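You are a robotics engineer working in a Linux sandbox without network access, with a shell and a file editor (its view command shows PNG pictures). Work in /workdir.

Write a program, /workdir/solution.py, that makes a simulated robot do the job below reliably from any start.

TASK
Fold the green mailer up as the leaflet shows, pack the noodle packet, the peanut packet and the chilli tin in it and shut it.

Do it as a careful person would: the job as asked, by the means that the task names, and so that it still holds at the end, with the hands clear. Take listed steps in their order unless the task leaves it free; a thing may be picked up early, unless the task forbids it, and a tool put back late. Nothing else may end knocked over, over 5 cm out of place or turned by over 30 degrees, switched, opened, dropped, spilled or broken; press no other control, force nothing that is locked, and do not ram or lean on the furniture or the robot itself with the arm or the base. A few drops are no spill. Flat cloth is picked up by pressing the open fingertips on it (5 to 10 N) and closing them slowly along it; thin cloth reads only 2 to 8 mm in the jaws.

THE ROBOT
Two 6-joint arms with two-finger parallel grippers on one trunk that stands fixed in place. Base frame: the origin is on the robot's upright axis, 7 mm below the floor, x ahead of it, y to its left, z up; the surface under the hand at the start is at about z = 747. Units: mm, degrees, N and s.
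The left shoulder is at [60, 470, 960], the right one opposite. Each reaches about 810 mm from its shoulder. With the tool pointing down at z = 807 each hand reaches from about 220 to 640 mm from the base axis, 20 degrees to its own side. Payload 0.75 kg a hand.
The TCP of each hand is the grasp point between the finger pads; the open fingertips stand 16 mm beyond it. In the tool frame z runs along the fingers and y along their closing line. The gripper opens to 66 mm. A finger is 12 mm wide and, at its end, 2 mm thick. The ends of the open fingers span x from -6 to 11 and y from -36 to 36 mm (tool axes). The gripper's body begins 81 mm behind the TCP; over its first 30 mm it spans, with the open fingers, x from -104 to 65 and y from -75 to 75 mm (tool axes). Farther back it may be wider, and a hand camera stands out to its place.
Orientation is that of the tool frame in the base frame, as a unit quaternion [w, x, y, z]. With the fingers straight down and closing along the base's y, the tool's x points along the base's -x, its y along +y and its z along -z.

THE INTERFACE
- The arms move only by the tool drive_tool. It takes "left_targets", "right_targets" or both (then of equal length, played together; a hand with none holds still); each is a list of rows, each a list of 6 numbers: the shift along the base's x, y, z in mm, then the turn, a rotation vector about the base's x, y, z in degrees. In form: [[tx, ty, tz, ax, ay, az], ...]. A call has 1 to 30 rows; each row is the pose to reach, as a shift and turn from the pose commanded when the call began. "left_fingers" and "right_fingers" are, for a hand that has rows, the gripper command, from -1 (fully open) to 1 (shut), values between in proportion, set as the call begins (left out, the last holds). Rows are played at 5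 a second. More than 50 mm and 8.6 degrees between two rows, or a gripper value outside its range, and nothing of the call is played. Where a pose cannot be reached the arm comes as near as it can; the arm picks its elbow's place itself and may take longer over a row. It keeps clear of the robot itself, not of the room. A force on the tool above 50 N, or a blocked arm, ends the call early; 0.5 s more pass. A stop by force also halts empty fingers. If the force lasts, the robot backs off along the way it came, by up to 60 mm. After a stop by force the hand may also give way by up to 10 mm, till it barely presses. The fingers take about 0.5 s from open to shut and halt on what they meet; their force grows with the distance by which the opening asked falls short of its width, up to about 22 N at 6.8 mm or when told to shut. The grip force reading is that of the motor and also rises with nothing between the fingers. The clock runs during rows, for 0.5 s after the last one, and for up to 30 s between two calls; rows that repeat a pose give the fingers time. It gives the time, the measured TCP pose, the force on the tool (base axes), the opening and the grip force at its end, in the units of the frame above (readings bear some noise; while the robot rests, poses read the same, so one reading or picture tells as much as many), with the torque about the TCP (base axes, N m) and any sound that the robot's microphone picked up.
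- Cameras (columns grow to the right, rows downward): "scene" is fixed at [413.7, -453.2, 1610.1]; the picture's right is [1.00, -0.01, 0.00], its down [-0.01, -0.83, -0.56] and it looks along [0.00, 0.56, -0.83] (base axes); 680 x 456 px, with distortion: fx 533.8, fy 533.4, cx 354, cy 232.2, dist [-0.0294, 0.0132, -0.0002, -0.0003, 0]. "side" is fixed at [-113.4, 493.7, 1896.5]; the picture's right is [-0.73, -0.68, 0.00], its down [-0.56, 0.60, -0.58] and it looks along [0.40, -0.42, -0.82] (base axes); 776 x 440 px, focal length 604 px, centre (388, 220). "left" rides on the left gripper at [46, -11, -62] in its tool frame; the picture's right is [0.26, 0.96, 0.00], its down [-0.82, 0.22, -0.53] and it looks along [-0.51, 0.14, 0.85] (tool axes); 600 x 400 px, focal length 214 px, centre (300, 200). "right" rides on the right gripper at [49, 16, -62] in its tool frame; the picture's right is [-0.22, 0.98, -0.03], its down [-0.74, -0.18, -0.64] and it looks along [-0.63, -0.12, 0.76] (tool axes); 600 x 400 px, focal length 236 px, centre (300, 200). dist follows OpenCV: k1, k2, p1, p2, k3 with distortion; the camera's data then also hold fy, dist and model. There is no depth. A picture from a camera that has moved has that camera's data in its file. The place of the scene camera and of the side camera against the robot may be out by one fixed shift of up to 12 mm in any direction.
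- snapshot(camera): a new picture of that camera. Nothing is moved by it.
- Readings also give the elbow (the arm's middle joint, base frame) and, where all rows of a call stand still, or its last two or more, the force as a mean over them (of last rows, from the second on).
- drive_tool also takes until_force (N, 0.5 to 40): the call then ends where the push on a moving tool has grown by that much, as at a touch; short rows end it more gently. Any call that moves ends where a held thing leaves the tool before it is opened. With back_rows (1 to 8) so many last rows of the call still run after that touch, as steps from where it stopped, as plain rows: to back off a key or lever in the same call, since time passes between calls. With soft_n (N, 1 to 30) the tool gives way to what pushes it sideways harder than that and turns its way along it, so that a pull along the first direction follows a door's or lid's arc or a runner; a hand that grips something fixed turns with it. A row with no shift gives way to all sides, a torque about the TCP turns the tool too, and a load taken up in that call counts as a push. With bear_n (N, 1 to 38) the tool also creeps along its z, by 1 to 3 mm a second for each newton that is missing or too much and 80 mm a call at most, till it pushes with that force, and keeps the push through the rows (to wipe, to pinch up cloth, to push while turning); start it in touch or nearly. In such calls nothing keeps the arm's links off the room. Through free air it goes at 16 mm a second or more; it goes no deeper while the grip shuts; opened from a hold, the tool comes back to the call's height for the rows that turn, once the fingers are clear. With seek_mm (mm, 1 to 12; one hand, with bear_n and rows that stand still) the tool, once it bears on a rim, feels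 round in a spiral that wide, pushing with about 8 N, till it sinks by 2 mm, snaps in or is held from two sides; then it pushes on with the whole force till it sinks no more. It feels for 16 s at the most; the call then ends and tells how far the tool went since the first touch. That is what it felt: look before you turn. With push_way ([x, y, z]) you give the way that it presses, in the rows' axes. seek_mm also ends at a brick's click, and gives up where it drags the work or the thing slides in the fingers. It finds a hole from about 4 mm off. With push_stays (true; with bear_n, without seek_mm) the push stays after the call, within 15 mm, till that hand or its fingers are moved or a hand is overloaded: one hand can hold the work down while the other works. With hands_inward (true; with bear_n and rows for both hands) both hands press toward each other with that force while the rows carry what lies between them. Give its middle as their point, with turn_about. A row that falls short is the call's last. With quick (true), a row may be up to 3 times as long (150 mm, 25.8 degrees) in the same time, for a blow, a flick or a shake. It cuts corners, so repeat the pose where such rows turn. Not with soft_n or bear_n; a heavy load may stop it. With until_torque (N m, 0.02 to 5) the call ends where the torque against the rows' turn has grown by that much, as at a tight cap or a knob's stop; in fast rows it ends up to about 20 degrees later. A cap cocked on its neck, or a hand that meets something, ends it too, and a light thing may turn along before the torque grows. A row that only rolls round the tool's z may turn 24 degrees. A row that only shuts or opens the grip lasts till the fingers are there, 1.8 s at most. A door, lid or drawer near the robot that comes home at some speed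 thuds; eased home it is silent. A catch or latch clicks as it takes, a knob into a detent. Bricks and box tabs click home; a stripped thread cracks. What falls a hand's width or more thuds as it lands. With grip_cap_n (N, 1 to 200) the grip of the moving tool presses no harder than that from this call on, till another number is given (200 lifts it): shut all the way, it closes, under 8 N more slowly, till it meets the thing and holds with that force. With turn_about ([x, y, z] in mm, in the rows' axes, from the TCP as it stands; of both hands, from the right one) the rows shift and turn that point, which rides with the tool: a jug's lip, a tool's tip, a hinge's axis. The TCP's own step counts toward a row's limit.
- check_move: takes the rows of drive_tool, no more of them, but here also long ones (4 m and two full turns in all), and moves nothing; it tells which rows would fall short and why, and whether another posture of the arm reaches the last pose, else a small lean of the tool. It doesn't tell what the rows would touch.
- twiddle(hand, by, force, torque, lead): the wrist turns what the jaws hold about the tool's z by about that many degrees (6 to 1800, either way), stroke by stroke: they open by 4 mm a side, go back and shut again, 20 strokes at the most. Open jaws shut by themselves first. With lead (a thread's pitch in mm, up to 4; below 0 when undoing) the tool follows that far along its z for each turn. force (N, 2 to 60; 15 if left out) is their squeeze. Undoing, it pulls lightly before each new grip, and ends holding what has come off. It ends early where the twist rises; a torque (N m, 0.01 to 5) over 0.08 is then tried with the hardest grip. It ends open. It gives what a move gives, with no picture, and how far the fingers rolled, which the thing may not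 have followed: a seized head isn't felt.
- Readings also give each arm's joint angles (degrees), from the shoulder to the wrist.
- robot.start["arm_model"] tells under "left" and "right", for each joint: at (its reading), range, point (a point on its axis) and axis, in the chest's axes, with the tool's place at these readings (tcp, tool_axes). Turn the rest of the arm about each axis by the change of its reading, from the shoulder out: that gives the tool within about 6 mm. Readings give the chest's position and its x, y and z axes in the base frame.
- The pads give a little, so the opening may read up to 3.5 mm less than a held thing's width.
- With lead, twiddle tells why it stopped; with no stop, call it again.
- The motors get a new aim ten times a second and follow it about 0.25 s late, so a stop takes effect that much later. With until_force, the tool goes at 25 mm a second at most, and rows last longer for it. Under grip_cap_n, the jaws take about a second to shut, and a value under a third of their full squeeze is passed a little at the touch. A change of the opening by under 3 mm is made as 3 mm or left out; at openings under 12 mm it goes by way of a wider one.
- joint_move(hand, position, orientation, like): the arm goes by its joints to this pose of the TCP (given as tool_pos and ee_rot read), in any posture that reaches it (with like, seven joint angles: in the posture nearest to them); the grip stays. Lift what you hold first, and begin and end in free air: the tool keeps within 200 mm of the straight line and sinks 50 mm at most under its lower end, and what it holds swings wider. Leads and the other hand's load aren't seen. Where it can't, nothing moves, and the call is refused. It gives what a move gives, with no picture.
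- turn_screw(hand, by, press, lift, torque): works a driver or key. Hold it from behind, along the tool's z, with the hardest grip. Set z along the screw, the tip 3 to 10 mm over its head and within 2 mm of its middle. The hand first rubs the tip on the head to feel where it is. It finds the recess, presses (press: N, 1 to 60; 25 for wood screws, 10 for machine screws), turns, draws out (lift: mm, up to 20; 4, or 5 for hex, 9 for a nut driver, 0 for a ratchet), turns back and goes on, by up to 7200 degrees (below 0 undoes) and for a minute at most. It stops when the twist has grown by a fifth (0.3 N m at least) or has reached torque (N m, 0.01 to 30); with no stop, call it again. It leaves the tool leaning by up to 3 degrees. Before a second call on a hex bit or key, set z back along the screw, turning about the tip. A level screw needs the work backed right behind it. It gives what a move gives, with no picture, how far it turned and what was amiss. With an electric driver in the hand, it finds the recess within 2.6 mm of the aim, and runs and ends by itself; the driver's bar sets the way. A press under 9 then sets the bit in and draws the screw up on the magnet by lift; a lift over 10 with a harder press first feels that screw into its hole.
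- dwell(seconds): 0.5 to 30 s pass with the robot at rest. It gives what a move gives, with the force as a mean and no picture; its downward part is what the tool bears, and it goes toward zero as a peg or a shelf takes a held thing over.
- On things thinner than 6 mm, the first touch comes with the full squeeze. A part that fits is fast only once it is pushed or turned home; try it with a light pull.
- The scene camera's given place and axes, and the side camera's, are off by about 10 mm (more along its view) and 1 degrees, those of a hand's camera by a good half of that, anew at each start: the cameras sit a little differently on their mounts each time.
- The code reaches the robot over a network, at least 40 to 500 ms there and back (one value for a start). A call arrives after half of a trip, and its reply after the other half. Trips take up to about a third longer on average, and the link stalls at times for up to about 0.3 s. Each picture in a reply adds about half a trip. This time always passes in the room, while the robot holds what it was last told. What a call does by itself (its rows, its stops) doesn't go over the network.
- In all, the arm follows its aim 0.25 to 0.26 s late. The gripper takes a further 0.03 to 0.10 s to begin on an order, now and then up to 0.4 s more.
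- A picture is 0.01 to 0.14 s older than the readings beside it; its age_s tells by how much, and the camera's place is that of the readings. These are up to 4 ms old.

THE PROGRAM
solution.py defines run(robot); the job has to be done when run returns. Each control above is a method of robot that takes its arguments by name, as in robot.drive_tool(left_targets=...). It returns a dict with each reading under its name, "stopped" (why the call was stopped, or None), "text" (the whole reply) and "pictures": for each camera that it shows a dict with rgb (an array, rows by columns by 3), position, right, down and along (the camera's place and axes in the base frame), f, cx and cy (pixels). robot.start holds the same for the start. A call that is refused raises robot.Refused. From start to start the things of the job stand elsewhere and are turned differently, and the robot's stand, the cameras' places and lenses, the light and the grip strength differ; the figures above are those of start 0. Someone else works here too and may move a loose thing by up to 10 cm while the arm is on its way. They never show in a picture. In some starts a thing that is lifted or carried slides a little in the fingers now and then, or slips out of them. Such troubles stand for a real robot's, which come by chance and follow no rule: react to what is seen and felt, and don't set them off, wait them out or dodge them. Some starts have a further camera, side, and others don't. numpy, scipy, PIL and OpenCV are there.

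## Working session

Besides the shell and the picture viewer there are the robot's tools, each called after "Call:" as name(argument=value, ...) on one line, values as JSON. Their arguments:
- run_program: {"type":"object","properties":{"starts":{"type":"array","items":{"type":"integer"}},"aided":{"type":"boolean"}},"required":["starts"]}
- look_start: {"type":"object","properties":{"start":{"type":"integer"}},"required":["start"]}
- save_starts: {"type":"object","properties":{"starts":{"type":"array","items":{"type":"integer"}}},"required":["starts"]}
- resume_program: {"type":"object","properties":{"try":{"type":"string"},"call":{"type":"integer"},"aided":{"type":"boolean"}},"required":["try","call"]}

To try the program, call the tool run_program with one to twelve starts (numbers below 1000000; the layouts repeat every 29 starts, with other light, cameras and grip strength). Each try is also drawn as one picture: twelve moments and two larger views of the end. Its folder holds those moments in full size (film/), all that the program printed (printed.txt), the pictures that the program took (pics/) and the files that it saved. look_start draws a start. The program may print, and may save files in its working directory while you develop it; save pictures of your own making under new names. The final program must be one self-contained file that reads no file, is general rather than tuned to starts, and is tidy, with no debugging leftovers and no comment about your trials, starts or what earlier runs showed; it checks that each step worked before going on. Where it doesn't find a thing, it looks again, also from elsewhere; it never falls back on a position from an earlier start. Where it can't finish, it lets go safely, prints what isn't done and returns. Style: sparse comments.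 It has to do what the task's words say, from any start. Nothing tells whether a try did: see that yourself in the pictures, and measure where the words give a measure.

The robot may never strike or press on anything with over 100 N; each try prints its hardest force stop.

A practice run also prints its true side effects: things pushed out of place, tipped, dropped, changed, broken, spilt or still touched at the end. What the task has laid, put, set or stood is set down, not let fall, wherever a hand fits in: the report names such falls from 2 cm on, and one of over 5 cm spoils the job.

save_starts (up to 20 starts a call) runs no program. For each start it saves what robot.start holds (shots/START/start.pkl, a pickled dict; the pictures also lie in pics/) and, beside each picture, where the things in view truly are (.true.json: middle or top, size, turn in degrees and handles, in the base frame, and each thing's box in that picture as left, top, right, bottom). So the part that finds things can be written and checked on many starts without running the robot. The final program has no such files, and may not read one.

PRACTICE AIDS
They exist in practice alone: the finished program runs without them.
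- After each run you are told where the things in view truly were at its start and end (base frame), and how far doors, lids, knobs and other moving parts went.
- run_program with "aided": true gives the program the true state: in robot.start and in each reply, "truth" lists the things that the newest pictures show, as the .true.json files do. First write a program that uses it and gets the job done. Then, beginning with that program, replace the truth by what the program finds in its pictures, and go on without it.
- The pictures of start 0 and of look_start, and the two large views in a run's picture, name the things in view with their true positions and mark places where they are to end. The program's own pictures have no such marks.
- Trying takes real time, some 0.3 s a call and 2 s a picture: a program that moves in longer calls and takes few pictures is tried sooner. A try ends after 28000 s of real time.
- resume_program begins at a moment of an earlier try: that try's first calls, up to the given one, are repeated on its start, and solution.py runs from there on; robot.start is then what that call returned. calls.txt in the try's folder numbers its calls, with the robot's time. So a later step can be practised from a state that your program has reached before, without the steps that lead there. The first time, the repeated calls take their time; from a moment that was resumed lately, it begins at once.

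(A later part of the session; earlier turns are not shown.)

```bash
cd /workdir && cat src/4_moves.py
```

```text
# ---------------------------------------------------------------- hand movements, in the mailer's frame

# Poses, the jaws' opening and force limit, the longest step, and the opening below which the card has slipped off.
Move = namedtuple("Move", "poses width cap step least", defaults=(None, None, 30, 0))


def crease_moment(angle, rest=0):
    """What a wall resists with; near flat, its ears bear on the side panels too."""
    return 5.07 * np.clip(angle - rest, 0, 0.38 * angle + 9) + 19 * max(0, angle - 140)


def press_down(u, v, R, width):
    return [Move([touch((u, v, 5.5 + up), R) for up in (25, 12, 3, 3, 0)], width)]


def pinch_wall(side):
    s = SIGN[side]
    R = rot(V, -44) @ ori(-90 * s, 0, 90 * s)
    return [Move([touch((-35, 100 * s, 105), R), touch((-35, 90 * s, 85), R), touch((2, 90 * s, 45), R)], 30),
            Move([touch((2, 90 * s, 45), R)] * 4, 0)]


def pinch_lid(angle):
    def jaws(v):
        R = rot(V, 90 - angle)
        return touch(HALF_U * U + R @ [0, v, 105], R @ ori(90, 72, 0))
    return [Move([jaws(-165), jaws(-165), jaws(-70)], 44), Move([jaws(-70)] * 5, 0, 12, least=0.8)]


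def free_edge(name, u, v, roll):
    """Poses with the outer fingertip against the cut edge of a panel, by the panel's angle."""
    _, pivot, way, _ = PANELS[name]

    def edge(angle, inward=0, down=0, out=2, up=0, tilt=7):
        point = pivot + rot(np.cross(way, Z), angle) @ ((u, v, 0) - pivot) + out * way + up * Z
        return touch(point, ori(atan2(-way[1], -way[0]), tilt, roll), 33 * np.sign(roll), -inward * way - down * Z)
    return edge


def prise(edge, force, lift):
    """Sets a fingertip on the table, closes it softly against the edge and lifts that by friction."""
    return [
        Move([edge(0, out=4, up=up) for up in (40, 15, 8, 2.5)] + [edge(0, 0, down, 4) for down in (1, 3)], 66),
        Move([edge(0, 3, down) for down in (3, 2, 1, 1, 3, 6, 13, 22, 22, 22, 22, 22, 13, 5, 3, 2, 1)]
             + [edge(angle, 3) for angle in (0, 1, 2, 3, 3)], 22, 2),
        Move([edge(3, out=4)] * 3 + [edge(0, 0, down, 4) for down in (0, 1, 3)], 66),
        Move([edge(0, 3, down) for down in (3, 2, 1, 1, 3, 6, 6)], 22, 2, least=30),
        Move([edge(0, force + 1, down) for down in (4, 3, 2, 1)]
             + [edge(angle, force + 1) for angle in (0, 1, 2, 4)] + lift, 22, force, least=26)]


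def fork(angle, r, v, rest=None, force=(0, 0, 0), up=0):
    """The lower finger lies under the lid or the back wall, r from the wall's crease."""
    wall = rot(-V, angle)
    point = HALF_U * U + wall @ [r, v, up - np.interp(angle, (0, 8, 85, 150), (0.3, 8, 4, 7))]
    R = ori(*(np.interp(angle, (10, 85, 115, 135, 155), k)
              for k in ((82, 95, 97, 98, 99), (60, 68, 68, 62, 48), (-90, -15, 12, 17, 20))))
    if rest is not None:
        force = wall[:, 2] * crease_moment(angle, rest) / r
    return touch(point, R, -33, force)


def fork_lid(now, top):
    """Swings lid and back wall up; while they lie flat, the way under them leads through a prised-up wing."""
    def on_arc(angle, rest):
        return fork(angle, *(np.interp(angle, (0, 90, 135), k) for k in ((90, 80, 57), (-76, -68, -54))), rest)

    if now < 12:
        now, edge = 0, free_edge("right wing", 187, -136.1, -90)
        entry = prise(edge, 2, [edge(a, 3, up=min(0.6 * a, 12)) for a in (*range(6, 34, 3), 33, 33, 33)]) + [
            Move([edge(28, up=6), edge(14, out=12, up=3)], 66),
            Move([fork(0, 100, -150, up=8), fork(0, 100, -146, force=(0, 0, -2))], step=12),
            Move([fork(0, 95, -120, force=(0, 0, -2)), fork(0, 90, -76, force=(0, 2, -1))], step=5)]
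    else:
        entry = [Move([fork(now - 4, 86, -170), fork(now - 4, 86, -73)], 66, step=20)]
    rest = 0.6 * (top - 16)
    return entry + [
        Move([on_arc(a, now) for a in [*np.arange(now + 6, top - 14, 6.5), *np.repeat((top - 12, top - 5, top), (3, 3, 14))]]),
        Move([on_arc(a, rest) for a in np.linspace(top - 8, rest - 5, 9)] + [fork(rest - 5, 82, -170)])]


def raise_front(now):
    edge = free_edge("front", -119.4, 30, 90)

    def rim(angle):
        R = ori(0, np.interp(angle, (36, 60, 78), (17.4, 19, 16)), 90)
        depth = np.interp(angle, (36, 50, 60, 70), (0, 4, 10, 17))
        return touch(rot(V, angle) @ [-WALL, 30, -1.6] - HALF_U * U + depth * R[:, 2], R, 31, 5 * U)

    def face(angle, share=1.0, up=0, r=45):
        wall, R = rot(V, angle), ori(0, np.interp(angle, (75, 140), (16, 24)), 90)
        return touch(wall @ [-r, 30, -2] - HALF_U * U + up * Z, R, 17, wall[:, 2] * share * crease_moment(angle) / r)

    lift = [edge(a, 5, tilt=7 + 0.4 * max(0, a - 10)) for a in (6, 8, 10, 12, 15, 18, 21, 24, 28, 32, 36)]
    if now < 20:
        now, entry = 66, prise(edge, 4, lift) + [Move([rim(a) for a in np.linspace(40, 64, 6)])]
    else:
        entry = [Move([face(now - 16, 0, up, np.interp(now, (20, 70), (72, 45))) for up in (50, 50, 0)], 34)]
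    return entry + [
        Move([face(a) for a in [*np.arange(now + 8, 147, 6.5)] + [150] * 16], 34),
        Move([face(a, a / 80 - 1) for a in np.linspace(144, 80, 9)] + [face(76, 0), face(76, 0, 50)])]


def fold_ear(side, end, wall, now, top=140):
    """Sweeps an ear inward; `end` is 1 at the back wall and -1 at the front wall."""
    s = SIGN[side]

    def ear(angle):
        inward, lean = 38 * sin(angle) - 5 * cos(angle), wall + np.interp(angle, (20, 110), (0, 6))
        azimuth, roll = (np.interp(angle, (30, 100), k) for k in (((92, 68), (-8, 0)) if end > 0 else ((94, 90), (8, 12))))
        return touch((end * (HALF_U + 14 * cos(lean) - inward * sin(lean)), s * (90 + 38 * cos(angle) + 5 * sin(angle)),
                      max(9, 14 * sin(lean) + inward * cos(lean))), ori(-s * azimuth, 47, s * roll))

    def beside(pose):
        return touch((pose.p[0], 165 * s, pose.p[2] + 10), pose.R)

    now = min(now, -12 if end > 0 else -24)
    first = ear(now - 15)
    behind = touch(first.p + 14 * end * U, first.R)
    near = beside(behind) if end > 0 else touch(behind.p + 70 * Z, first.R)
    return [Move([near, behind, first], 0, step=22),
            Move([ear(a) for a in [*np.arange(now, top, 10)] + [top] * 12]),
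            Move([ear(a) for a in range(top - 15, 40, -15)] + [beside(ear(45))])]


def nip_ear(side, end, wall, _):
    """Pinches an ear flat against its wall, so that it comes to rest square, and sets that wall upright."""
    def jaws(v, inward, angle=np.clip(wall, 72, 88)):
        R = rot(V, (90 - angle) * end)
        return touch(end * HALF_U * U + R @ [-end * inward, SIGN[side] * v, 45], R @ ori(-90 * SIGN[side], 72, 0))
    return [Move([jaws(150, 6), jaws(74, 6)], 40, step=15),
            Move([jaws(74, k) for k in (5, 4, 3, 2, 2, 2, 2, 2)] + [jaws(74, 2, 88)] * 3, 0, 14, least=2.5),
            Move([jaws(74, 5, 86), jaws(74, 9, 84), jaws(150, 9, 84)], 48)]


def pinch_ears():
    """Pinches the ends of both right ears and pulls them down, which keeps the front and back walls upright."""
    def jaws(z):
        return touch((9, -90, z), side_hand("right", -2, 28))
    return [Move([jaws(85), jaws(25), jaws(14)], 36), Move([jaws(14)] * 6 + [jaws(10), jaws(5)], 0, least=0.8)]


def side_hand(side, tilt, lean):
    return rot(V, -lean) @ ori(-90 * SIGN[side], tilt, 90 * SIGN[side])


def tip_up(side, grip):
    """Poses in which a hand that pinches its side of the mailer tips the other side off the table."""
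    edge = SIGN[side] * HALF_V * V
    return [touch(edge + R @ (grip.p - edge), R @ grip.R, 0, -14 * Z) for R in rot(-SIGN[side] * U, np.linspace(0, 15, 6))]


def inner_wall(outer, bend, r, out):
    """(v, z) of a point outside the inner wall, which is bent by `bend` against the outer one."""
    return sum(length * np.array([cos(a), sin(a)]) for length, a in (
        (HALF_V, 0), (WALL, outer), (6.9, outer + bend / 2), (r, outer + bend), (out, outer + bend - 90)))


def roll_over(side, bends, lean, r=42, down=0):
    """One finger backs the outer wall while the other leads the inner wall round."""
    poses = []
    for bend in bends + bends[-1:] * 2:
        v, z = inner_wall(90, bend, r, 1.6)
        width, tilt = min(66, np.hypot(94.9 - v, z + r - WALL)), min(52, atan2(z + r - WALL, 94.9 - v))
        poses.append(touch((0, SIGN[side] * v, z), side_hand(side, tilt, lean), -SIGN[side] * width / 2, -down * Z))
    return Move(poses, width, step=12)


def behind_side(side, width, *stages):
    return Move([touch(np.r_[0, inner_wall(outer, bend, r, 2.5) * [SIGN[side], 1]], side_hand(side, tilt, 15),
                       -SIGN[side] * width / 2) for outer, bend, r, tilt in stages], width, step=15)


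def under_side(side):
    return [behind_side(side, 0, (35, 0, 125, 35), (15, 0, 90, 48)), behind_side(side, 0, (20, 0, 48, 50))]


def raise_side(side):
    return [behind_side(side, 30, (28, 8, 42, 50), (55, 14, 42, 52)),
            behind_side(side, 66, (65, 16, 42, 52), (80, 20, 42, 52), (90, 25, 42, 52)), roll_over(side, [45, 65, 80], 15)]


def raise_bent_side(side):
    last = roll_over(side, [65, 80], 15)
    p, R, _ = last.poses[0]
    return [Move([touch(p + (0, SIGN[side] * v, z), R) for v, z in ((85, 30), (85, 30), (60, 0))], 66, step=15), last]


def astride(side, down=0, tilt=-2, z=27):
    return touch((-3, 90.5 * SIGN[side], z), side_hand(side, tilt, 24), 0, -down * Z)


def finish_roll(side):
    return [roll_over(side, [100], 20), roll_over(side, [115], 26),
            *[roll_over(side, [bend], 27, 41, 2) for bend in (135, 150, 163)]]


def squeeze_side(side):
    """Pinches the rolled wall and draws it up a little, so that its foot rides over the floor."""
    return [Move([astride(side, z=20)] * 2, 23), Move([astride(side, z=z) for z in (20, 20, 20, 23, 26, 29, 29, 29)], 0)]


def seat_tabs(side):
    """Presses the pinched wall down, tilted so that the inner fingertip bears."""
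    return [Move([astride(side, down, -7) for down in downs])
            for downs in (np.repeat((4, 8, 12, 16), 3), [20] * 6, [25] * 6, [30] * 6)]


def press_top(side):
    over = astride(side, z=86)
    return [Move([astride(side)] * 3 + [over], 26), Move([over] * 3, 0),
            Move([astride(side, z=70)] + [astride(side, down, z=66) for down in (0, 4, 8, 12, 16, 16, 16, 8, 0)] + [over], step=8),
            Move([over] * 3, 26)]


def regrip(side):
    return [Move([astride(side)] * 3, 26, step=15), Move([astride(side)] * 4, 0)]


def pick_up(grasp, width):
    above = touch(grasp.p + 75 * Z, grasp.R)
    return [Move([above, touch(grasp.p + 22 * Z, grasp.R)], width + 14), Move([grasp], step=6),
            Move([grasp] * 8, 0, 5, least=width - 14), Move([above], step=15, least=width - 14)]


def set_down(place, width=44):
    above = touch(np.r_[place.p[:2] - 25 * place.R[:2, 2], 118], place.R)
    return [Move([above], least=20), Move([above, place], step=10, least=20), Move([place] * 3, width + 10), Move([above], step=20)]


def nip_wing(side, lid):
    """Sweeps a wing inward, which draws the lid forward a little, and pinches it flat against the lid."""
    s = SIGN[side]

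    def jaws(v, inward, z=129, azimuth=0, force=(0, 0, 0)):
        return touch((HALF_U + 2.2 - inward, s * v, z), ori(-s * (90 + azimuth), 75, 0), 0, force)

    def wing(angle, share=1):
        inward = 39 * sin(angle) - 5 * cos(angle) + np.interp(angle, (0, 30, 60, 100), (0, 15, 13, 2)) + 50 * sin(lid)
        force = share * crease_moment(max(angle, 0)) / 70 * np.array([-cos(angle), -s * sin(angle), 0])
        return jaws(82 + 39 * cos(angle) + 5 * sin(angle), inward, 114, np.interp(angle, (0, 50), (12, 0)), force)

    return [Move([jaws(165, -25, 122, 12)] * 2 + [wing(a) for a in (-25, *range(-10, 121, 10), 125, 125, 125)], 0, step=15),
            Move([wing(100, 0.3), wing(70, 0), jaws(130, 34), jaws(130, 10)], step=15),
            Move([jaws(130, 10)] * 2 + [jaws(55, 10)], 40, step=12),
            Move([jaws(55, k) for k in (8, 6, 4, 2, 2, 2, 2, 2, 2, 2)], 0),
            Move([jaws(55, 6), jaws(55, 12), jaws(140, 12)], 44)]


def on_tuck(lid, tuck, point):
    """A point given from the tuck's crease (outward, left, toward its end), and the tuck's axes."""
    R = rot(-V, lid + tuck)
    return [HALF_U, 0, WALL] + rot(-V, lid) @ Z * LID + R @ point, R


def fold_tuck(now, top):
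    def jaws(angle, v=-52, d=40):
        point, R = on_tuck(min(4, angle / 10) - 1, angle, [0, v, d])
        return touch(point, R @ ori(90, 72, -180))
    rest = 0.61 * (top - 15)
    return [Move([jaws(now, -130, 45), jaws(now)], 40), Move([jaws(now)] * 3, 0),
            Move([jaws(a) for a in [*np.arange(now, top, 7)] + [top] * 4 + [*np.arange(top - 7, rest, -7)]]),
            Move([jaws(rest), jaws(rest), jaws(rest, -150, 60)], 30)]


def shut_lid(tuck):
    """The front finger holds the tuck bent in while the rear one swings the lid down."""
    def front(lid, angle, gap=0, width=58):
        return touch(on_tuck(lid, angle, [1.6 + gap, 0, 39])[0], rot(V, 16) @ ori(90, 18, 0), width / 2)

    def rear(lid, tilt=None, down=0):
        R = rot(-V, lid - 28 if tilt is None else tilt) @ ori(90, np.interp(lid, (12, 50), (18, 0)), 0)
        return touch([HALF_U, 0, WALL] + rot(-V, lid) @ [1.6, 0, 75], R, -21, -down * Z)

    return [Move([front(0, tuck, 35), front(0, tuck, 15)], 58),
            Move([front(*k) for k in ((0, tuck), (5, 76), (10, 92), (12, 105), (12, 114))], step=10),
            Move([front(12, 115, width=42)] * 3, 42),
            Move([rear(a) for a in (20, 30, 40, 50, 58, 68)], step=10),
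            Move([rear(70, 25), rear(76, 10), rear(84, 0)], step=8),
            *press_lid()[1:]]


def press_lid():
    def above(up, down=0):
        return touch((-18, 0, WALL + CARD / 2 + up), ori(90, 0, 0), -21, -down * Z)
    return [Move([above(110), above(10)], 42, step=10),
            Move([above(0, down) for down in (0, 4, 8, 12, 12, 12)], step=6), Move([above(10), above(100)], step=15)]


HOLD_BASE = press_down(-19, 66, ori(-79, 38, 0), 60)
HOLD_ASIDE = press_down(-20, 146, ori(-86, 40, 0), 62)
HOLD_OUTER = press_down(18, 114, ori(-86, 40, 0), 40)
HOLD_EARS = pinch_ears()

# The tin and the peanuts go side by side on the floor, and the noodles across both.
GOODS = [TIN, PEANUTS, NOODLES]
BERTHS = {TIN.name: touch((5, -38, 15), rot(U, -14) @ ori(0, 24, 180)), PEANUTS.name: touch((6, 27, 12), ori(0, 24, 180)),
          NOODLES.name: touch((4, -4, 33), rot(V, -16) @ ori(-90, 16, 0))}


class Fold(namedtuple("Fold", "name side moves grip expected least")):
    """A crease, the hand and moves that fold it, the other hand's hold, and the angles it should and must keep."""

    def tasks(self, mailer):
        return [(self.side, self.moves(mailer)), (OTHER[self.side], self.grip)]


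WALLS = [Fold("back", "right", lambda m: fork_lid(m["back"], 90), HOLD_BASE, 44, 34),
         Fold("back", "right", lambda m: fork_lid(m["back"], 155), HOLD_ASIDE, 80, 70),
         Fold("front", "right", lambda m: raise_front(m["front"]), HOLD_OUTER, 85, 72)]
EARS = [Fold(f"{side} {wall} ear", side, lambda m, f=moves, s=side, w=wall, e=end: f(s, e, m[w], m[f"{s} {w} ear"]), grip, *angles)
        for side, grip in (("right", HOLD_OUTER), ("left", HOLD_EARS))
        for moves, *angles in ((fold_ear, 72, 45), (nip_ear, 90, 78)) for wall, end in (("back", 1), ("front", -1))]
FLAPS = [Fold("left wing", "left", lambda m: nip_wing("left", m["lid"]), pinch_wall("right"), 90, 65),
         Fold("tuck", "right", lambda m: fold_tuck(m["tuck"], 116), pinch_wall("left"), 59, 40),
         Fold("right wing", "right", lambda m: nip_wing("right", m["lid"]), pinch_wall("left"), 90, 65)]
```

```bash
cd /workdir && cat src/1_arms.py; cat tools/build.py; cat tools/ed.py; ls tools dev
```

```text
"""Folds the green mailer, packs the three goods in it and shuts it.

Units are mm, degrees and N. The mailer's frame has its origin in the middle of the base panel,
u toward the lid and v to the left. A hand's pose is that of its shut fingertips.
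"""
import re
from collections import namedtuple
from contextlib import suppress
from itertools import product

import cv2
import numpy as np
from scipy.signal import fftconvolve
from scipy.spatial import cKDTree
from scipy.spatial.distance import cdist
from scipy.spatial.transform import Rotation

X, Y, Z = np.eye(3)
U, V = X, Y
SIGN = {"left": 1, "right": -1}
OTHER = {"left": "right", "right": "left"}
Pose = namedtuple("Pose", "p R push", defaults=(np.zeros(6),))


class Stuck(Exception):
    """A step cannot go on."""


def sin(deg):
    return np.sin(np.radians(deg))


def cos(deg):
    return np.cos(np.radians(deg))


def atan2(y, x):
    return np.degrees(np.arctan2(y, x))


def norm(v):
    return np.linalg.norm(v, axis=-1)


def unit(v):
    return v / (norm(v)[..., None] + 1e-12)


def rot(axis, deg):
    x, y, z = axis
    K = np.array([[0, -z, y], [z, 0, -x], [-y, x, 0]], float)
    a = np.radians(deg)[..., None, None]
    return np.eye(3) + np.sin(a) * K + (1 - np.cos(a)) * (K @ K)


def turned(R, v):
    return (R @ np.asarray(v)[..., None])[..., 0]


def expm(deg):
    return rot(unit(deg), norm(deg))


def logm(R):
    return Rotation.from_matrix(R).as_rotvec(degrees=True)


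def ori(azimuth, tilt, roll):
    """Fingers tilted from straight down toward an azimuth; at roll 0 they close on a level line."""
    return rot(Z, azimuth) @ rot(Y, -tilt) @ rot(Z, roll) @ np.diag([-1.0, 1, -1])


def touch(point, R, finger=0, force=(0, 0, 0)):
    """The pose in which the fingertip that is `finger` mm along the closing line pushes on a point."""
    lever = R[:, 1] * finger
    return Pose(np.asarray(point, float) - lever, R, np.r_[force, np.cross(lever, force)])


def between(a, b, step, turn):
    w = logm(b.R @ a.R.T)
    n = int(max(1, np.ceil(norm(b.p - a.p) / step), np.ceil(norm(w) / turn)))
    return [Pose(a.p + (b.p - a.p) * k, expm(w * k) @ a.R, a.push + (b.push - a.push) * k)
            for k in np.arange(1, n + 1) / n]


# ---------------------------------------------------------------- arms

JOINTS = [0, 1, 3, 4, 5, 6]
TIP = np.array([3.5, 0.0, 15.5])
STIFFNESS = np.radians([70e3, 175e3, 240e3, 60e3, 135e3, 14e3])
FRICTION = np.array([0.26, 0.66, 0.42, 0.2, 0.15, 0.35])
SAG = np.array([[0, 3.6, 0, 0, 0, 0], [0, 1.45, 1.8, 0, 0, 0], [0, 0.9, 0.9, 2.6, 1.9, 0], [0, 0, 0, 0, 0, -1.8]])

# Balls (x, y, z, radius) about the TCP that cover a finger and the rest of the hand.
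FINGER = np.array([(3.5, 1, 11, 5), (3.5, 2, 1, 8), (-2, 5, -12, 9), (9, 5, -12, 9), (-6, 10, -28, 12),
                   (13, 10, -28, 12), (-9, 15, -46, 16), (16, 15, -46, 16), (-7, 20, -65, 18), (14, 20, -65, 18)])
PALM = np.array([(x, y, -88, 19) for x in (-9, 22) for y in range(-60, 61, 30)]
                + [(-92, 0, -108, 24), (-92, 0, -130, 24), (-70, 0, -108, 24), (-50, 0, -128, 26)]
                + [(0, 0, z, 38) for z in (-130, -165, -200)])


class Chain:
    """The kinematics of one arm; every method takes arrays of postures or poses too."""

    def __init__(self, start, side):
        model = start["arm_model"][side]
        origin = np.array(start["chest position"])
        self.at = np.array(model["at"])[JOINTS]
        self.low, self.high = np.array(model["range"])[JOINTS].T
        self.points = np.array(model["point"])[JOINTS] + origin
        self.axes = unit(np.array(model["axis"])[JOINTS])
        self.tcp = np.array(model["tcp"]) + origin
        self.R = Rotation.from_matrix(np.array(model["tool_axes"]).T).as_matrix()
        tcp, self.level, points, axes = self.fk(np.array([0, 0, 90.0, 0, 0, 0]))
        self.shoulder = points[1]
        self.upper, self.fore = points[2] - points[1], points[4] - points[2]
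        self.length = norm(self.upper) + norm(self.fore)
        self.hand = (tcp - points[4]) @ self.level
        self.signs = np.sign(axes[range(6), [2, 1, 1, 0, 1, 0]])

    def fk(self, q):
        """The TCP's place and axes, and a point on each joint's axis and its direction."""
        R, t = np.broadcast_to(np.eye(3), q.shape[:-1] + (3, 3)), np.zeros(3)
        points, axes = [], []
        for j, (point, axis) in enumerate(zip(self.points, self.axes)):
            points.append(R @ point + t)
            axes.append(R @ axis)
            R = R @ rot(axis, q[..., j] - self.at[j])
            t = points[-1] - R @ point
        return R @ self.tcp + t, R @ self.R, np.stack(points, -2), np.stack(axes, -2)

    def ik(self, p, R):
        """Both postures of the wrist, along the first axis."""
        w = p - R @ self.hand - self.shoulder
        a, b, c = norm(self.upper), norm(self.fore), norm(w)
        yaw, rise = atan2(w[..., 1], w[..., 0]), np.arcsin(w[..., 2] / c)
        upper = rise + np.arccos(np.clip((a * a + c * c - b * b) / (2 * a * c), -1, 1))
        fore = rise - np.arccos(np.clip((b * b + c * c - a * a) / (2 * b * c), -1, 1))
        lift = atan2(self.upper[2], self.upper[0]) - np.degrees(upper)
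        pitch = atan2(self.fore[2], self.fore[0]) - np.degrees(fore)
        M = np.swapaxes(rot(Z, yaw) @ rot(Y, pitch), -1, -2) @ R @ self.level.T
        bend = np.degrees(np.arccos(np.clip(M[..., 0, 0], -1, 1)))
        return self.signs * np.array([
            np.stack([yaw, lift, 90 + pitch - lift, atan2(s * M[..., 1, 0], -s * M[..., 2, 0]), s * bend,
                      atan2(s * M[..., 0, 1], s * M[..., 0, 2])], -1) for s in (1, -1)])


class Arm:
    """One arm with its joint offsets, sag, friction and give."""

    def __init__(self, start, side):
        self.side = side
        self.chain = Chain(start, side)
        self.offset = np.zeros(6)
        self.carried = np.zeros((0, 4))
        self.read(start)
        self.rest()
        p, R = self.chain.fk(self.q)[:2]
        self.lens = (np.array(start["pictures"][side]["position"]) - p) @ R

    def read(self, reply):
        rounded = np.array(reply[self.side + "_joint angles"])[JOINTS]
        p, _, points, axes = self.chain.fk(rounded)
        J = np.radians(np.cross(axes, p - points)).T
        self.q = rounded + J.T @ np.linalg.solve(J @ J.T + np.eye(3), reply[self.side + "_tool_pos"] - p)
        self.width = reply[self.side + "_width"]

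    def rest(self):
        self.q_aim, self.q_cmd = self.q, self.q - self.sag(self.q)
        self.lead, self.push = np.zeros(6), np.zeros(6)

    def sag(self, q):
        p, R, points, axes = self.chain.fk(q)
        links = [points[2] - points[1], points[4] - points[2], p - points[4], 100 * R[:, 0]]
        return np.sum(np.cross(links, -1e-3 * Z) @ axes.T * SAG, 0)

    def give(self, q, push):
        p, R, points, axes = self.chain.fk(q)
        return (np.cross(axes, p + R @ TIP - points) @ push[:3] + axes @ push[3:]) / STIFFNESS

    def digs(self, q, way):
        """How much harder a fingertip that drags along the table presses on it, for each newton of drag."""
        p, R, points, axes = self.chain.fk(q)
        lever = np.cross(axes, p + R @ TIP - points)
        sinking = lever[:, 2] / STIFFNESS @ lever
        return sinking @ way / sinking[2]

    def load(self):
        """The force with which the hand pushes, from how far its joints trail their aims."""
        p, R, points, axes = self.chain.fk(self.q)
        lever = np.cross(axes, p + R @ TIP - points) / (STIFFNESS * FRICTION)[:, None]
        trail = self.q_aim + self.give(self.q_aim, self.push) - self.q
        return np.linalg.lstsq(lever, trail / FRICTION, rcond=None)[0]

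    def tip_at(self, q):
        p, R = self.chain.fk(q + self.offset)[:2]
        return Pose(p + R @ TIP, R)

    def pose(self):
        return self.tip_at(self.q)

    def aim(self):
        return self.tip_at(self.q_aim)._replace(push=self.push)

    def postures(self, p, R):
        return self.chain.ik(p - R @ TIP, R) - self.offset

    def ease(self, p, R):
        """For each posture of the wrist, the joint path through the poses and its room to the joints' limits."""
        q = np.unwrap(self.postures(p, R), period=360, axis=-2)
        room = np.minimum(q - self.chain.low, self.chain.high - q).min(-2)
        rolls = np.maximum(room[..., [3, 5]].min(-1), (12 - 1.5 * np.abs(q[..., 4]).min(-1)).clip(-10))
        reach = self.chain.length - norm(p - R @ (TIP + self.chain.hand) - self.chain.shoulder).max(-1)
        return q, np.minimum(np.minimum(rolls, reach / 2), room[..., [0, 1, 2, 4]].min(-1))

    def solve(self, pose, near):
        """The posture for a pose; at gimbal lock or a joint's limit the hand's direction gives way a little."""
        q, stiff, rest = near, np.full(6, 0.05), near
        for _ in range(6):
            p, R, points, axes = self.chain.fk(q + self.offset)
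            tip, inside = p + R @ TIP, q.clip(self.chain.low + 1.5, self.chain.high - 1.5)
            stiff, rest = np.where(q == inside, stiff, 30), np.where(q == inside, rest, inside)
            J = np.vstack([np.radians(np.cross(axes, tip - points)).T, axes.T, np.diag(stiff)])
            error = np.r_[pose.p - tip, logm(pose.R @ R.T), stiff * (rest - q)]
            q = q + np.linalg.lstsq(J, error, rcond=None)[0].clip(-15, 15)
        if norm(error[:6]) > 9:
            raise Stuck(f"the {self.side} hand does not reach {np.round(pose.p)}")
        return q

    def follow(self, poses):
        """The joint path through the poses that goes on from the present posture."""
        path = [(self.q_aim, self.push)]
        for pose in poses:
            path.append((self.solve(pose, path[-1][0]), pose.push))
        return path[1:]

    def commands(self, path):
        """Motor aims that lead each joint by its friction and hold it up against its sag."""
        out, lead = [], self.lead
        at = self.q_aim + self.give(self.q_aim, self.push) if self.push.any() else self.q
        for q, push in path:
            free = q + self.give(q, push)
            moves = np.abs(free - at) > 0.04
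            lead, at = np.where(moves, np.sign(free - at), lead), np.where(moves, free, at)
            out.append((q, free - self.sag(q) + lead * FRICTION, lead, push))
        return out

    def balls(self, q, width=None):
        """Middles and radii of balls that cover the fingers, the hand, its load and the arm."""
        p, R, points, _ = self.chain.fk(q + self.offset)
        finger = FINGER + [0, (self.width if width is None else width) / 2, 0, 0]
        hand = np.vstack([finger, finger * [1, -1, 1, 1], PALM, [*self.lens - 8 * Z, 25], self.carried])
        shares = np.linspace(0, 0.84, 6)[:, None]
        links = [points[..., [a], :] * (1 - shares) + points[..., [b], :] * shares for a, b in ((2, 4), (2, 1))]
        middles = [p[..., None, :] + hand[:, :3] @ np.swapaxes(R, -1, -2), links[0], links[1][..., 1:4, :]]
        return np.concatenate(middles, -2), np.r_[hand[:, 3], np.full(9, 48.0)]


class Body:
    """Drives both arms along joint paths."""

    def __init__(self, robot):
        self.robot = robot
        self.arms = {side: Arm(robot.start, side) for side in SIGN}
        self.clicks = 0

    def take(self, reply):
        self.clicks += str(reply.get("heard")).count("click")
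        for arm in self.arms.values():
            arm.read(reply)
        return reply

    def swing(self, side, q, push=np.zeros(6)):
        """Goes to a posture on a straight line in joint space."""
        arm = self.arms[side]
        state = arm.commands([(q, push)])[0]
        p, R = arm.chain.fk(state[1])[:2]
        try:
            reply = self.take(self.robot.joint_move(
                hand=side, position=p.tolist(), like=np.insert(state[1], 2, 0).tolist(),
                orientation=np.roll(Rotation.from_matrix(R).as_quat(), 1).tolist()))
        except self.robot.Refused:
            return self.play({side: [(k, push) for k in np.linspace(arm.q_aim, q, int(norm(q - arm.q_aim) / 4) + 2)]})
        if reply["stopped"]:
            for arm in self.arms.values():
                arm.rest()
            raise Stuck(f"the {side} arm met something")
        arm.q_aim, arm.q_cmd, arm.lead, arm.push = state

    def commanded(self, side, q=None):
        arm = self.arms[side]
        return Pose(*arm.chain.fk(arm.q_cmd if q is None else q)[:2])

    def rows(self, paths):
        count = max(map(len, paths.values()))
        plans = {s: self.arms[s].commands(path + path[-1:] * (count - len(path))) for s, path in paths.items()}
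        rows, last = [], {s: self.commanded(s) for s in plans}
        for i in range(count):
            poses = {s: self.commanded(s, plans[s][i][1]) for s in plans}
            parts = {s: between(last[s], poses[s], 48, 8.4) for s in plans}
            for k in range(max(map(len, parts.values()))):
                rows.append({s: (part[min(k, len(part) - 1)], plans[s][i]) for s, part in parts.items()})
            last = poses
        return rows

    def play(self, paths, widths=None, cap=None):
        """Plays joint paths, a row a point; the jaws go to `widths` with at most the force `cap`."""
        rows = self.rows(paths)
        args = {s + "_fingers": float(np.clip(1 - w / 33, -1, 1)) for s, w in (widths or {}).items()}
        if args:
            args["grip_cap_n"] = cap or 200
        while rows:
            for s in paths:
                start = self.commanded(s)
                args[s + "_targets"] = [np.r_[row[s][0].p - start.p, logm(row[s][0].R @ start.R.T)].tolist()
                                        for row in rows[:30]]
            reply = self.take(self.robot.drive_tool(**args))
            stopped = reply["stopped"] or "".join(reply[key] for key in reply if "out of reach" in key)
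            played = int(re.findall(r"\d+|$", stopped)[0] or 1) if stopped else 30
            for s, (_, state) in rows[:played][-1].items():
                arm = self.arms[s]
                arm.q_aim, arm.q_cmd, arm.lead, arm.push = state
            for s in self.arms if reply["stopped"] and "left the tool" not in stopped else paths if stopped else ():
                self.arms[s].rest()
            if stopped and "left the tool" not in stopped:
                raise Stuck(stopped)
            rows, args = rows[played:] or (rows[-1:] if stopped else []), {}
import glob,sys
parts=[open(f).read().rstrip('\n') for f in sorted(glob.glob('/workdir/src/[0-9]*.py'))]
code='\n\n\n'.join(parts)+'\n'
open('/workdir/dev/prog.py','w').write(code)
if len(sys.argv)>1:
    tail='' if sys.argv[1]=='final' else '\n\n'+'\n'.join(sys.argv[2:])+'\n'+open('/workdir/dev/tail.py').read()
    open('/workdir/solution.py','w').write(code+tail)
F=dict(A='src/1_arms.py',O='src/2_model.py',S='src/3_sight.py',M='src/4_moves.py',C='src/5_cell.py',J='src/6_job.py',T='dev/tail.py')
def sub(f,a,b,n=1):
    f='/workdir/'+F.get(f,f);s=open(f).read();assert s.count(a)>=1,(f,a);assert n!=1 or s.count(a)==1,('many',a);open(f,'w').write(s.replace(a,b))
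def cut(f,a,b,new):
    """replace from a up to (not including) b"""
    f='/workdir/'+F.get(f,f);s=open(f).read();i=s.index(a);k=s.index(b,i+1) if b else len(s);open(f,'w').write(s[:i]+new+s[k:])
dev:
__pycache__
exp.py
fold.py
geo.py
kin.py
lab.py
lib0.py
motion.py
prog.py
shut_ok.py
steps.py
t.py
tail.py
vis.py

tools:
build.py
bundle0.py
calib1.py
calib2.py
call.py
dry.py
ed.py
first.py
grip.py
layouts.py
leaf0.py
log.py
lookbench.py
looks.py
map.py
mock.py
montage.py
raw.py
rect.py
sag.py
series.py
spot.py
st.py
stiff.py
stiff2.py
sweep.py
tab.py
tops.py
views.py
zoom.py
```

```bash
cd /workdir && cat dev/tail.py; cat tools/dry.py; cat tools/log.py; ls runs 2>/dev/null | tail; ls
```

```text
import glob as _glob, pickle as _pickle, time as _time, traceback as _tb, sys as _sys
np.set_printoptions(precision=0, suppress=True, linewidth=200)
_NAMES = {'front wall': 'front', 'back wall': 'back', 'lid': 'lid', 'tuck flap': 'tuck'}
for _a in SIGN:
    for _k, _v in {'outer wall': 'outer', 'wall top': 'top', 'inner wall': 'inner', 'front ear': 'front ear', 'back ear': 'back ear', 'lid wing': 'wing'}.items():
        _NAMES[_a + ' ' + _k] = _a + ' ' + _v
_short = lambda k: k.replace('left ', 'L').replace('right ', 'R').replace('front ear', 'fe').replace('back ear', 'be')
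_i = lambda v: ','.join('%.0f' % x for x in np.ravel(v)).replace('-0,', '0,')
_log = open('log.txt', 'w', buffering=1)
_print = print
def print(*a):
    _print(str(a[0])[:150]); _log.write('PRINT ' + str(a[0]) + '\n')
def _pack(o):
    if isinstance(o, Block): return ('Block', tuple(o))
    if isinstance(o, Pose): return ('Pose', tuple(o))
    if isinstance(o, Mailer): return ('Mailer', o.state.copy())
    if isinstance(o, dict): return ('dict', {k: _pack(v) for k, v in o.items()})
    return ('', _pickle.loads(_pickle.dumps(o)))
def _unpack(t):
    k, v = t
    return Block(*v) if k == 'Block' else Pose(*v) if k == 'Pose' else Mailer(v) if k == 'Mailer' else {a: _unpack(b) for a, b in v.items()} if k == 'dict' else v
class Dev(Job):
    n0 = 0; t = 0; M = None; bias = np.zeros(4)
    def __init__(s, robot):
        s.A = {}; s.shown = {}; s.things = {}; s.saved = []
        super().__init__(robot); s.truth(robot.start)
    def n(s): return s.robot._n - 1 + s.n0
    def truth(s, r):
        s.t = r.get('time_s', s.t)
        for t in r.get('truth') or []:
            if t['name'] == 'green mailer': s.M = np.r_[t['centre'], (t['yaw'] + 270) % 360 - 180, t['tilt']]
            elif t['name'][13:] in _NAMES and 'now' in t: s.A[_NAMES[t['name'][13:]]] = t['now']
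            elif 'mailer' not in t['name']: s.things[t['name'][:6]] = np.r_[t['centre'], t.get('yaw', 0), t.get('tilt', 0)]
    def news(s):
        o = ''
        for k, v in [('M', s.M), *s.A.items(), *[t for t in s.things.items() if len(t[0]) < 7 and (s.M is None or norm(t[1][:2] - s.M[:2]) > 60 or len(s.arms['left'].carried))]]:
            if v is not None and np.abs(v - s.shown.get(k, 0)).max() >= 2: s.shown[k] = v; o += f' {_short(k)}={_i(v)}'
        return o
    def say(s, text):
        _log.write(f'#{s.n()} {s.t:.0f}s {text}{s.news()}\n')
        if s.mailer and text[0] not in '!?':
            with open('spots.pkl', 'ab') as f: _pickle.dump((s.n(), s.dump()), f)
    def peek(s):
        for c in s.cameras: s.view(c)
        s.say('PEEK ' + ' '.join(f'{_short(k)}:{s.A[k]:.0f}' for k in ('front', 'back', 'left top', 'right top') if k in s.A))
    def take(s, r):
        s.truth(r); super().take(r)
        if r.get('heard') or r.get('stopped'): s.say(f"! {r.get('heard') or ''} {r.get('stopped') or ''}")
        odd = [l for l in r['text'].split('\n') if not re.match(r'(left_|right_|time_s|chest|truth|heard|stops so far|\w+ joints allow|$)', l)]
        if odd and not r.get('stopped'): s.say('? ' + ' / '.join(odd)[:400])
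        return r
    def snapshot(s, name):
        r = s.robot.snapshot(camera=name); s.truth(r); v = r['pictures'][name]
        if globals().get('KEEP', 1):
            d = dict(r['pictures'][name]); d['rgb'] = cv2.imencode('.png', np.asarray(d['rgb'], np.uint8))[1]
            with open('views.pkl', 'ab') as f:
                _pickle.dump(dict(n=s.n(), name=name, data=d, q={h: a.q for h, a in s.arms.items()}, w={h: a.width for h, a in s.arms.items()}, fix={k: c.fix.copy() for k, c in s.cameras.items()}, cast=s.cameras[name].cast,
                                  state=s.mailer and s.mailer.state.copy(), M=s.M, A=dict(s.A), things=dict(s.things)), f)
        return v
    def hand(s, h):
        a = s.arms[h]; p = s.mailer.from_base(a.pose()).p; R = rot(Z, -s.mailer['yaw'])
        return f"{h[0]}({_i(p)}) e({_i(p - s.mailer.from_base(a.aim()).p)}) L({_i(R @ a.load())}) w{a.width:.0f}"
    def res(s, k=""):
        s.view("scene"); s.say(f"RES {k} " + " ".join("%.1f" % s.A.get(n, 0) for n in ("front", "back", "left outer", "left top", "left inner")))
    def play(s, *a, **k):
        if _sys.exc_info()[0] is s.robot.Refused: s.n0 -= 1; s.say('! refused')
        return super().play(*a, **k)
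    def act(s, side, move):
        try: return super().act(side, move)
        finally: s.say('  ' + s.hand(side))
    def travel(s, side, goal, *a, **k):
        n = s.n(); super().travel(side, goal, *a, **k); s.say(f'  go{s.n() - n} ' + s.hand(side))
    def look(s, *c, **k):
        b = s.mailer.state[:4].copy(); r = super().look(*c, **k); m = s.mailer.state[:4]
        s.say(f"look ({_i(m)}) d({_i(m - b)})" + (f" err({_i(m - s.M[:4] - s.bias)})" if s.M is not None else '') + ''.join(f" {_short(k)}:{s.mailer[k]:.0f}/{s.A.get(k, np.nan):.0f}" for k in c)); return r
    def crease(s, fold, *a, **k): s.say(f'CREASE {fold.name}'); return super().crease(fold, *a, **k)
    def best_place(s, *a, **k):
        r = super().best_place(*a, **k); r is None or s.say(f'PLACE ({_i(r)})'); return r
    def spot(s, view, good, *a):
        global find_good
        f = find_good; got = []; find_good = lambda *k: got.append(f(*k)) or got[0]
        try: super().spot(view, good, *a)
        finally: find_good = f
        b, score = got[0]; t = s.things.get(good.name[:6])
        s.say(f"spot {good.name[:6]} ({_i(b.middle)}) {score:.2f}" + ('' if t is None else f" err({_i(b.middle - t[:3] - s.bias[:3])},{(atan2(b.R[1, 0], b.R[0, 0]) - t[3] + 90) % 180 - 90:.0f})"))
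    def calibrate(s):
        super().calibrate()
        if s.M is not None: s.bias = s.mailer.state[:4] - s.M[:4]
        s.say('CAL bias ' + ' '.join('%.1f' % x for x in s.bias) + ''.join(f"\n   {k} " + ' '.join('%.1f' % x for x in c.fix[0 if c.arm else 6:]) for k, c in s.cameras.items()))
    def dump(s):
        own = {k: _pack(v) for k, v in s.__dict__.items() if k not in ('robot', 'arms', 'cameras', 'saved', 'n0', 'first')}
        return own, {h: {k: _pack(v) for k, v in a.__dict__.items() if k not in ('chain', 'offset')} for h, a in s.arms.items()}, {k: {a: _pack(b) for a, b in c.__dict__.items() if a != 'arm'} for k, c in s.cameras.items()}
    def load(s, d):
        s.__dict__.update({k: _unpack(v) for k, v in d[0].items()})
        for h, a in s.arms.items(): a.__dict__.update({k: _unpack(v) for k, v in d[1][h].items()})
        for k, c in s.cameras.items():
            c.fix[:] = d[2][k]['fix'][1]; c.__dict__.update({a: _unpack(b) for a, b in d[2][k].items() if a != 'fix'})
        for v in s.first.values(): v.place()
def run(robot):
    t0 = _time.time(); marks = {}; first = 0; resume = globals().get('RESUME')
    if resume:
        start, marks = _pickle.load(open(_glob.glob(f'/workdir/runs/{resume[0]}{"" if "_" in resume[0] else "_*"}/marks.pkl')[0], 'rb'))
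        now, robot.start, first = robot.start, start, resume[1]
    job = Dev(robot)
    if resume:
        if len(resume) > 2:
            with open(_glob.glob(f'/workdir/runs/{resume[0]}{"" if "_" in resume[0] else "_*"}/spots.pkl')[0], 'rb') as f:
                while f.peek(1):
                    spot = _pickle.load(f)
                    if spot[0] == resume[2]: marks[first] = spot
        job.load(marks[first][1]); job.n0 = marks[first][0] - job.n()
        if not isinstance(job.table, tuple): job.table = (np.array([-900, 900]), np.full(2, job.table[:, 0].min() - 5))
        if 'push' not in job.__dict__ and job.holder: job.push = job.arms[job.holder].push
        marks = {k: v for k, v in marks.items() if k <= first}
    try:
        for i, (name, step) in list(enumerate(job.steps()))[first:globals().get('LAST', 99) + 1]:
            marks[i] = job.n(), job.dump(); _pickle.dump((robot.start, marks), open('marks.pkl', 'wb'))
            job.say(f'STEP {i} {name}'); globals().get('TRY', lambda j: step())(job)
            if 'TRY' in globals(): break
        marks[i + 1] = job.n(), job.dump(); _pickle.dump((robot.start, marks), open('marks.pkl', 'wb'))
    except Stuck as e: print(f'STUCK step {i}: {e}')
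    except Exception: _log.write(_tb.format_exc()); _print(_tb.format_exc()[-500:])
    if 'LAST' not in globals() and 'TRY' not in globals():
        try: job.clear_hands()
        except Exception: _log.write(_tb.format_exc())
    print(f"marks {' '.join(f'{k}:{v[0]}' for k, v in marks.items())} sim {job.t:.0f} real {_time.time() - t0:.0f}")
"""kinematic dry run of the whole job on saved starts"""
import os;os.environ['OMP_NUM_THREADS']=os.environ['OPENBLAS_NUM_THREADS']='1'
import sys,pickle,time,traceback;sys.path[:0]=['/workdir/tools','/workdir/dev']
import prog
from prog import *
np.set_printoptions(precision=0,suppress=True,linewidth=200)
class Mock:
    class Refused(Exception):pass
    def __init__(s,st):s.start=st
def why(s,tasks,lim=9):
    o=[]
    for i,(h,mv) in enumerate(tasks):
        a=s.arms[h];q,room=a.ease(*s.mailer.to_base(key_poses(mv))[:2]);q=q[room.argmax()];m,r=a.balls(q,mv[0].width)
        if room.max()<lim:
            L=np.minimum(q-a.chain.low,a.chain.high-q).min(0);o.append(f"{i}:{'j%d'%L.argmin() if L.min()<=room.max()+6 else 'far'}{room.max():.0f}")
        for k,b in s.blocks.items():
            g=(b.distance(m)-r).min()
            if g<lim:o.append(f'{i}:{k[:4]}{g:.0f}')
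    for k in('leaflet','board'):
        g=s.blocks[k].distance(s.mailer.cloud()).min()
        if g<lim:o.append(f'card:{k[:4]}{g:.0f}')
    return ' '.join(o)
class Dry(Job):
    t=0;hops=0
    def swing(s,side,q,push=np.zeros(6)):
        a=s.arms[side];s.t+=1.2+np.abs(q-a.q).max()/100;s.hops+=1;a.q=q;a.rest()
    def play(s,paths,widths=None,cap=None):
        s.t+=len(s.rows(paths))*.2+.8;s.clicks+=2
        for h,p in paths.items():
            a=s.arms[h];a.q_aim,a.q_cmd,a.lead,a.push=a.commands(p)[-1];a.q=a.q_aim
        for h,w in (widths or {}).items():s.arms[h].width=58 if cap and cap<5 else 42 if cap==5 else max(w,9)
    def look(s,*k):s.looks=getattr(s,'looks',0)+1;return []
    def calibrate(s):
        s.first_sight(list(s.first.values()));s.park('left');s.park('right')
        s.seek(GOODS,GOODS);s.survey()
    def nudge(s,place):
        b=s.mailer.state[:4].copy();r=super().nudge(place);m=s.mailer.state
        s.k+=1 if r else .1;m[:4]+=s.rng.normal(size=4)*[1,1,0,.4]*(1.5+.08*apart(m[:4],b))*r;return r
    def carry(s,place,h):s.k+=10*len(h);super().carry(place,h)
    def make_room(s,*t,**k):
        b=s.mailer.state[:4].copy();s.k=0;super().make_room(*t,**k);m=s.mailer.state;w=why(s,t,5)
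        s.out.append((f"{s.k:g}>{m[0]:.0f},{m[1]:.0f},{m[3]:.0f}" if (b!=m[:4]).any() or s.k else '-')+(f'({w})' if w else ''))
    def view(s,name):return None
    def spot(s,view,good,*a):
        t=s.tr[{'c':'tin','p':'peanut','n':'noodle'}[good.name[0]]];s.blocks[good.name]=Block(np.r_[t['centre'][:2],s.mailer['z']+BOARD+THICK/2-1.6],rot(Z,t['yaw']*(good is not TIN)),np.r_[t['size'][:2],THICK]/2)
    def best_grasp(s,good,b):
        g=super().best_grasp(good,b);a=s.arms['left'];q,room=a.ease(np.array([g.p,g.p+75*Z]),np.array([g.R]*2));gap=s.gauge('left')(q[0],2*b.half[1]+14)[1].min((0,1))[1:]
        s.out.append(f"[{good.name[0]} l{np.degrees(np.arcsin(BERTHS[good.name].R[2,0])-np.arcsin(g.R[2,0])):.0f} t{np.degrees(g.R[2,1]):.0f}"+(f" r{room.max():.0f}" if room.max()<6 else '')+(f" {(['arm','card']+list(s.blocks))[gap.argmin()][:4]}{gap.min():.0f}" if gap.min()<2 else '')+']');return g
def one(n):
    j=Dry(Mock(pickle.load(open(f'/workdir/shots/{n}/start.pkl','rb'))));j.tr=pickle.load(open('/workdir/shots/goods.pkl','rb'))[n][3];j.out=[];t0=time.time();prog.print=lambda *a:j.out.append('<'+str(a[0])[:70]+'>')
    try:
        for name,f in j.steps():f();j.out.append('/')
    except Stuck as e:j.out.append(f'STUCK {name}: {e}')
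    return f"{n} "+' '.join(j.out)+f" | {j.t:.0f}s {j.hops}h cpu{time.time()-t0:.0f}"
if __name__=='__main__':
    from multiprocessing import Pool
    N=[int(a) for a in sys.argv[1:]] or range(29)
    for r in Pool(2).imap(one,N):print(re.sub(r'\[. l-?\d t-?\d\] |(?<= )- ','',r)[:600],flush=True)
"""tools/log.py RUN [from] [to] [level]: level 0 = headings, prints and crease looks; 1 = + lines with truth news; 2 = all"""
import sys,glob,re
a=sys.argv[1:]+[None]*3
for d in sorted(glob.glob(f'/workdir/runs/{a[0]}' + ('' if '_' in a[0] else '_*'))):
    lo,hi,lv=int(a[1] or 0),int(a[2] or 9999),int(a[3] or 0);n=0;out=[]
    for l in open(d+'/log.txt'):
        m=re.match(r'#(\d+) \d+s +(.*)',l)
        if m:n=int(m[1]);l=m[2]
        l=l.strip()
        if not lo<=n<=hi:continue
        e=re.search(r'err\((.*?)\)',l);bad=e and max(abs(float(x)) for x in e[1].split(','))>2
        if lv==0:
            if l.startswith('look'):
                k=re.findall(r'\S+:\S+/\S+',l)
                if k or bad:out.append(f"#{n} "+' '.join(k+[e[0]]*bool(bad)))
            elif l.startswith(('PRINT','!','RES')) or not m and not l.startswith(('scene','side','left','right')):out.append(f'#{n} '+l[:130])
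        elif lv==2 or '=' in l or bad or l[0].isupper() or l[0]=='!' or ':' in l or not m:
            out.append(f'{n} '+re.sub(r' (d|err)\(-?[01],-?[01],-?[01],-?[01]\)','',l)[:170])
    print(d.split('/')[-1],(' | ' if lv==0 else '\n').join(out))
129_start12
130_start12
131_start12
132_start12
133_start12
134_start12
135_start1
135_start14
135_start6
135_start9
dev
mk
pics
runs
shots
solution.py
src
start0
tools
view
```

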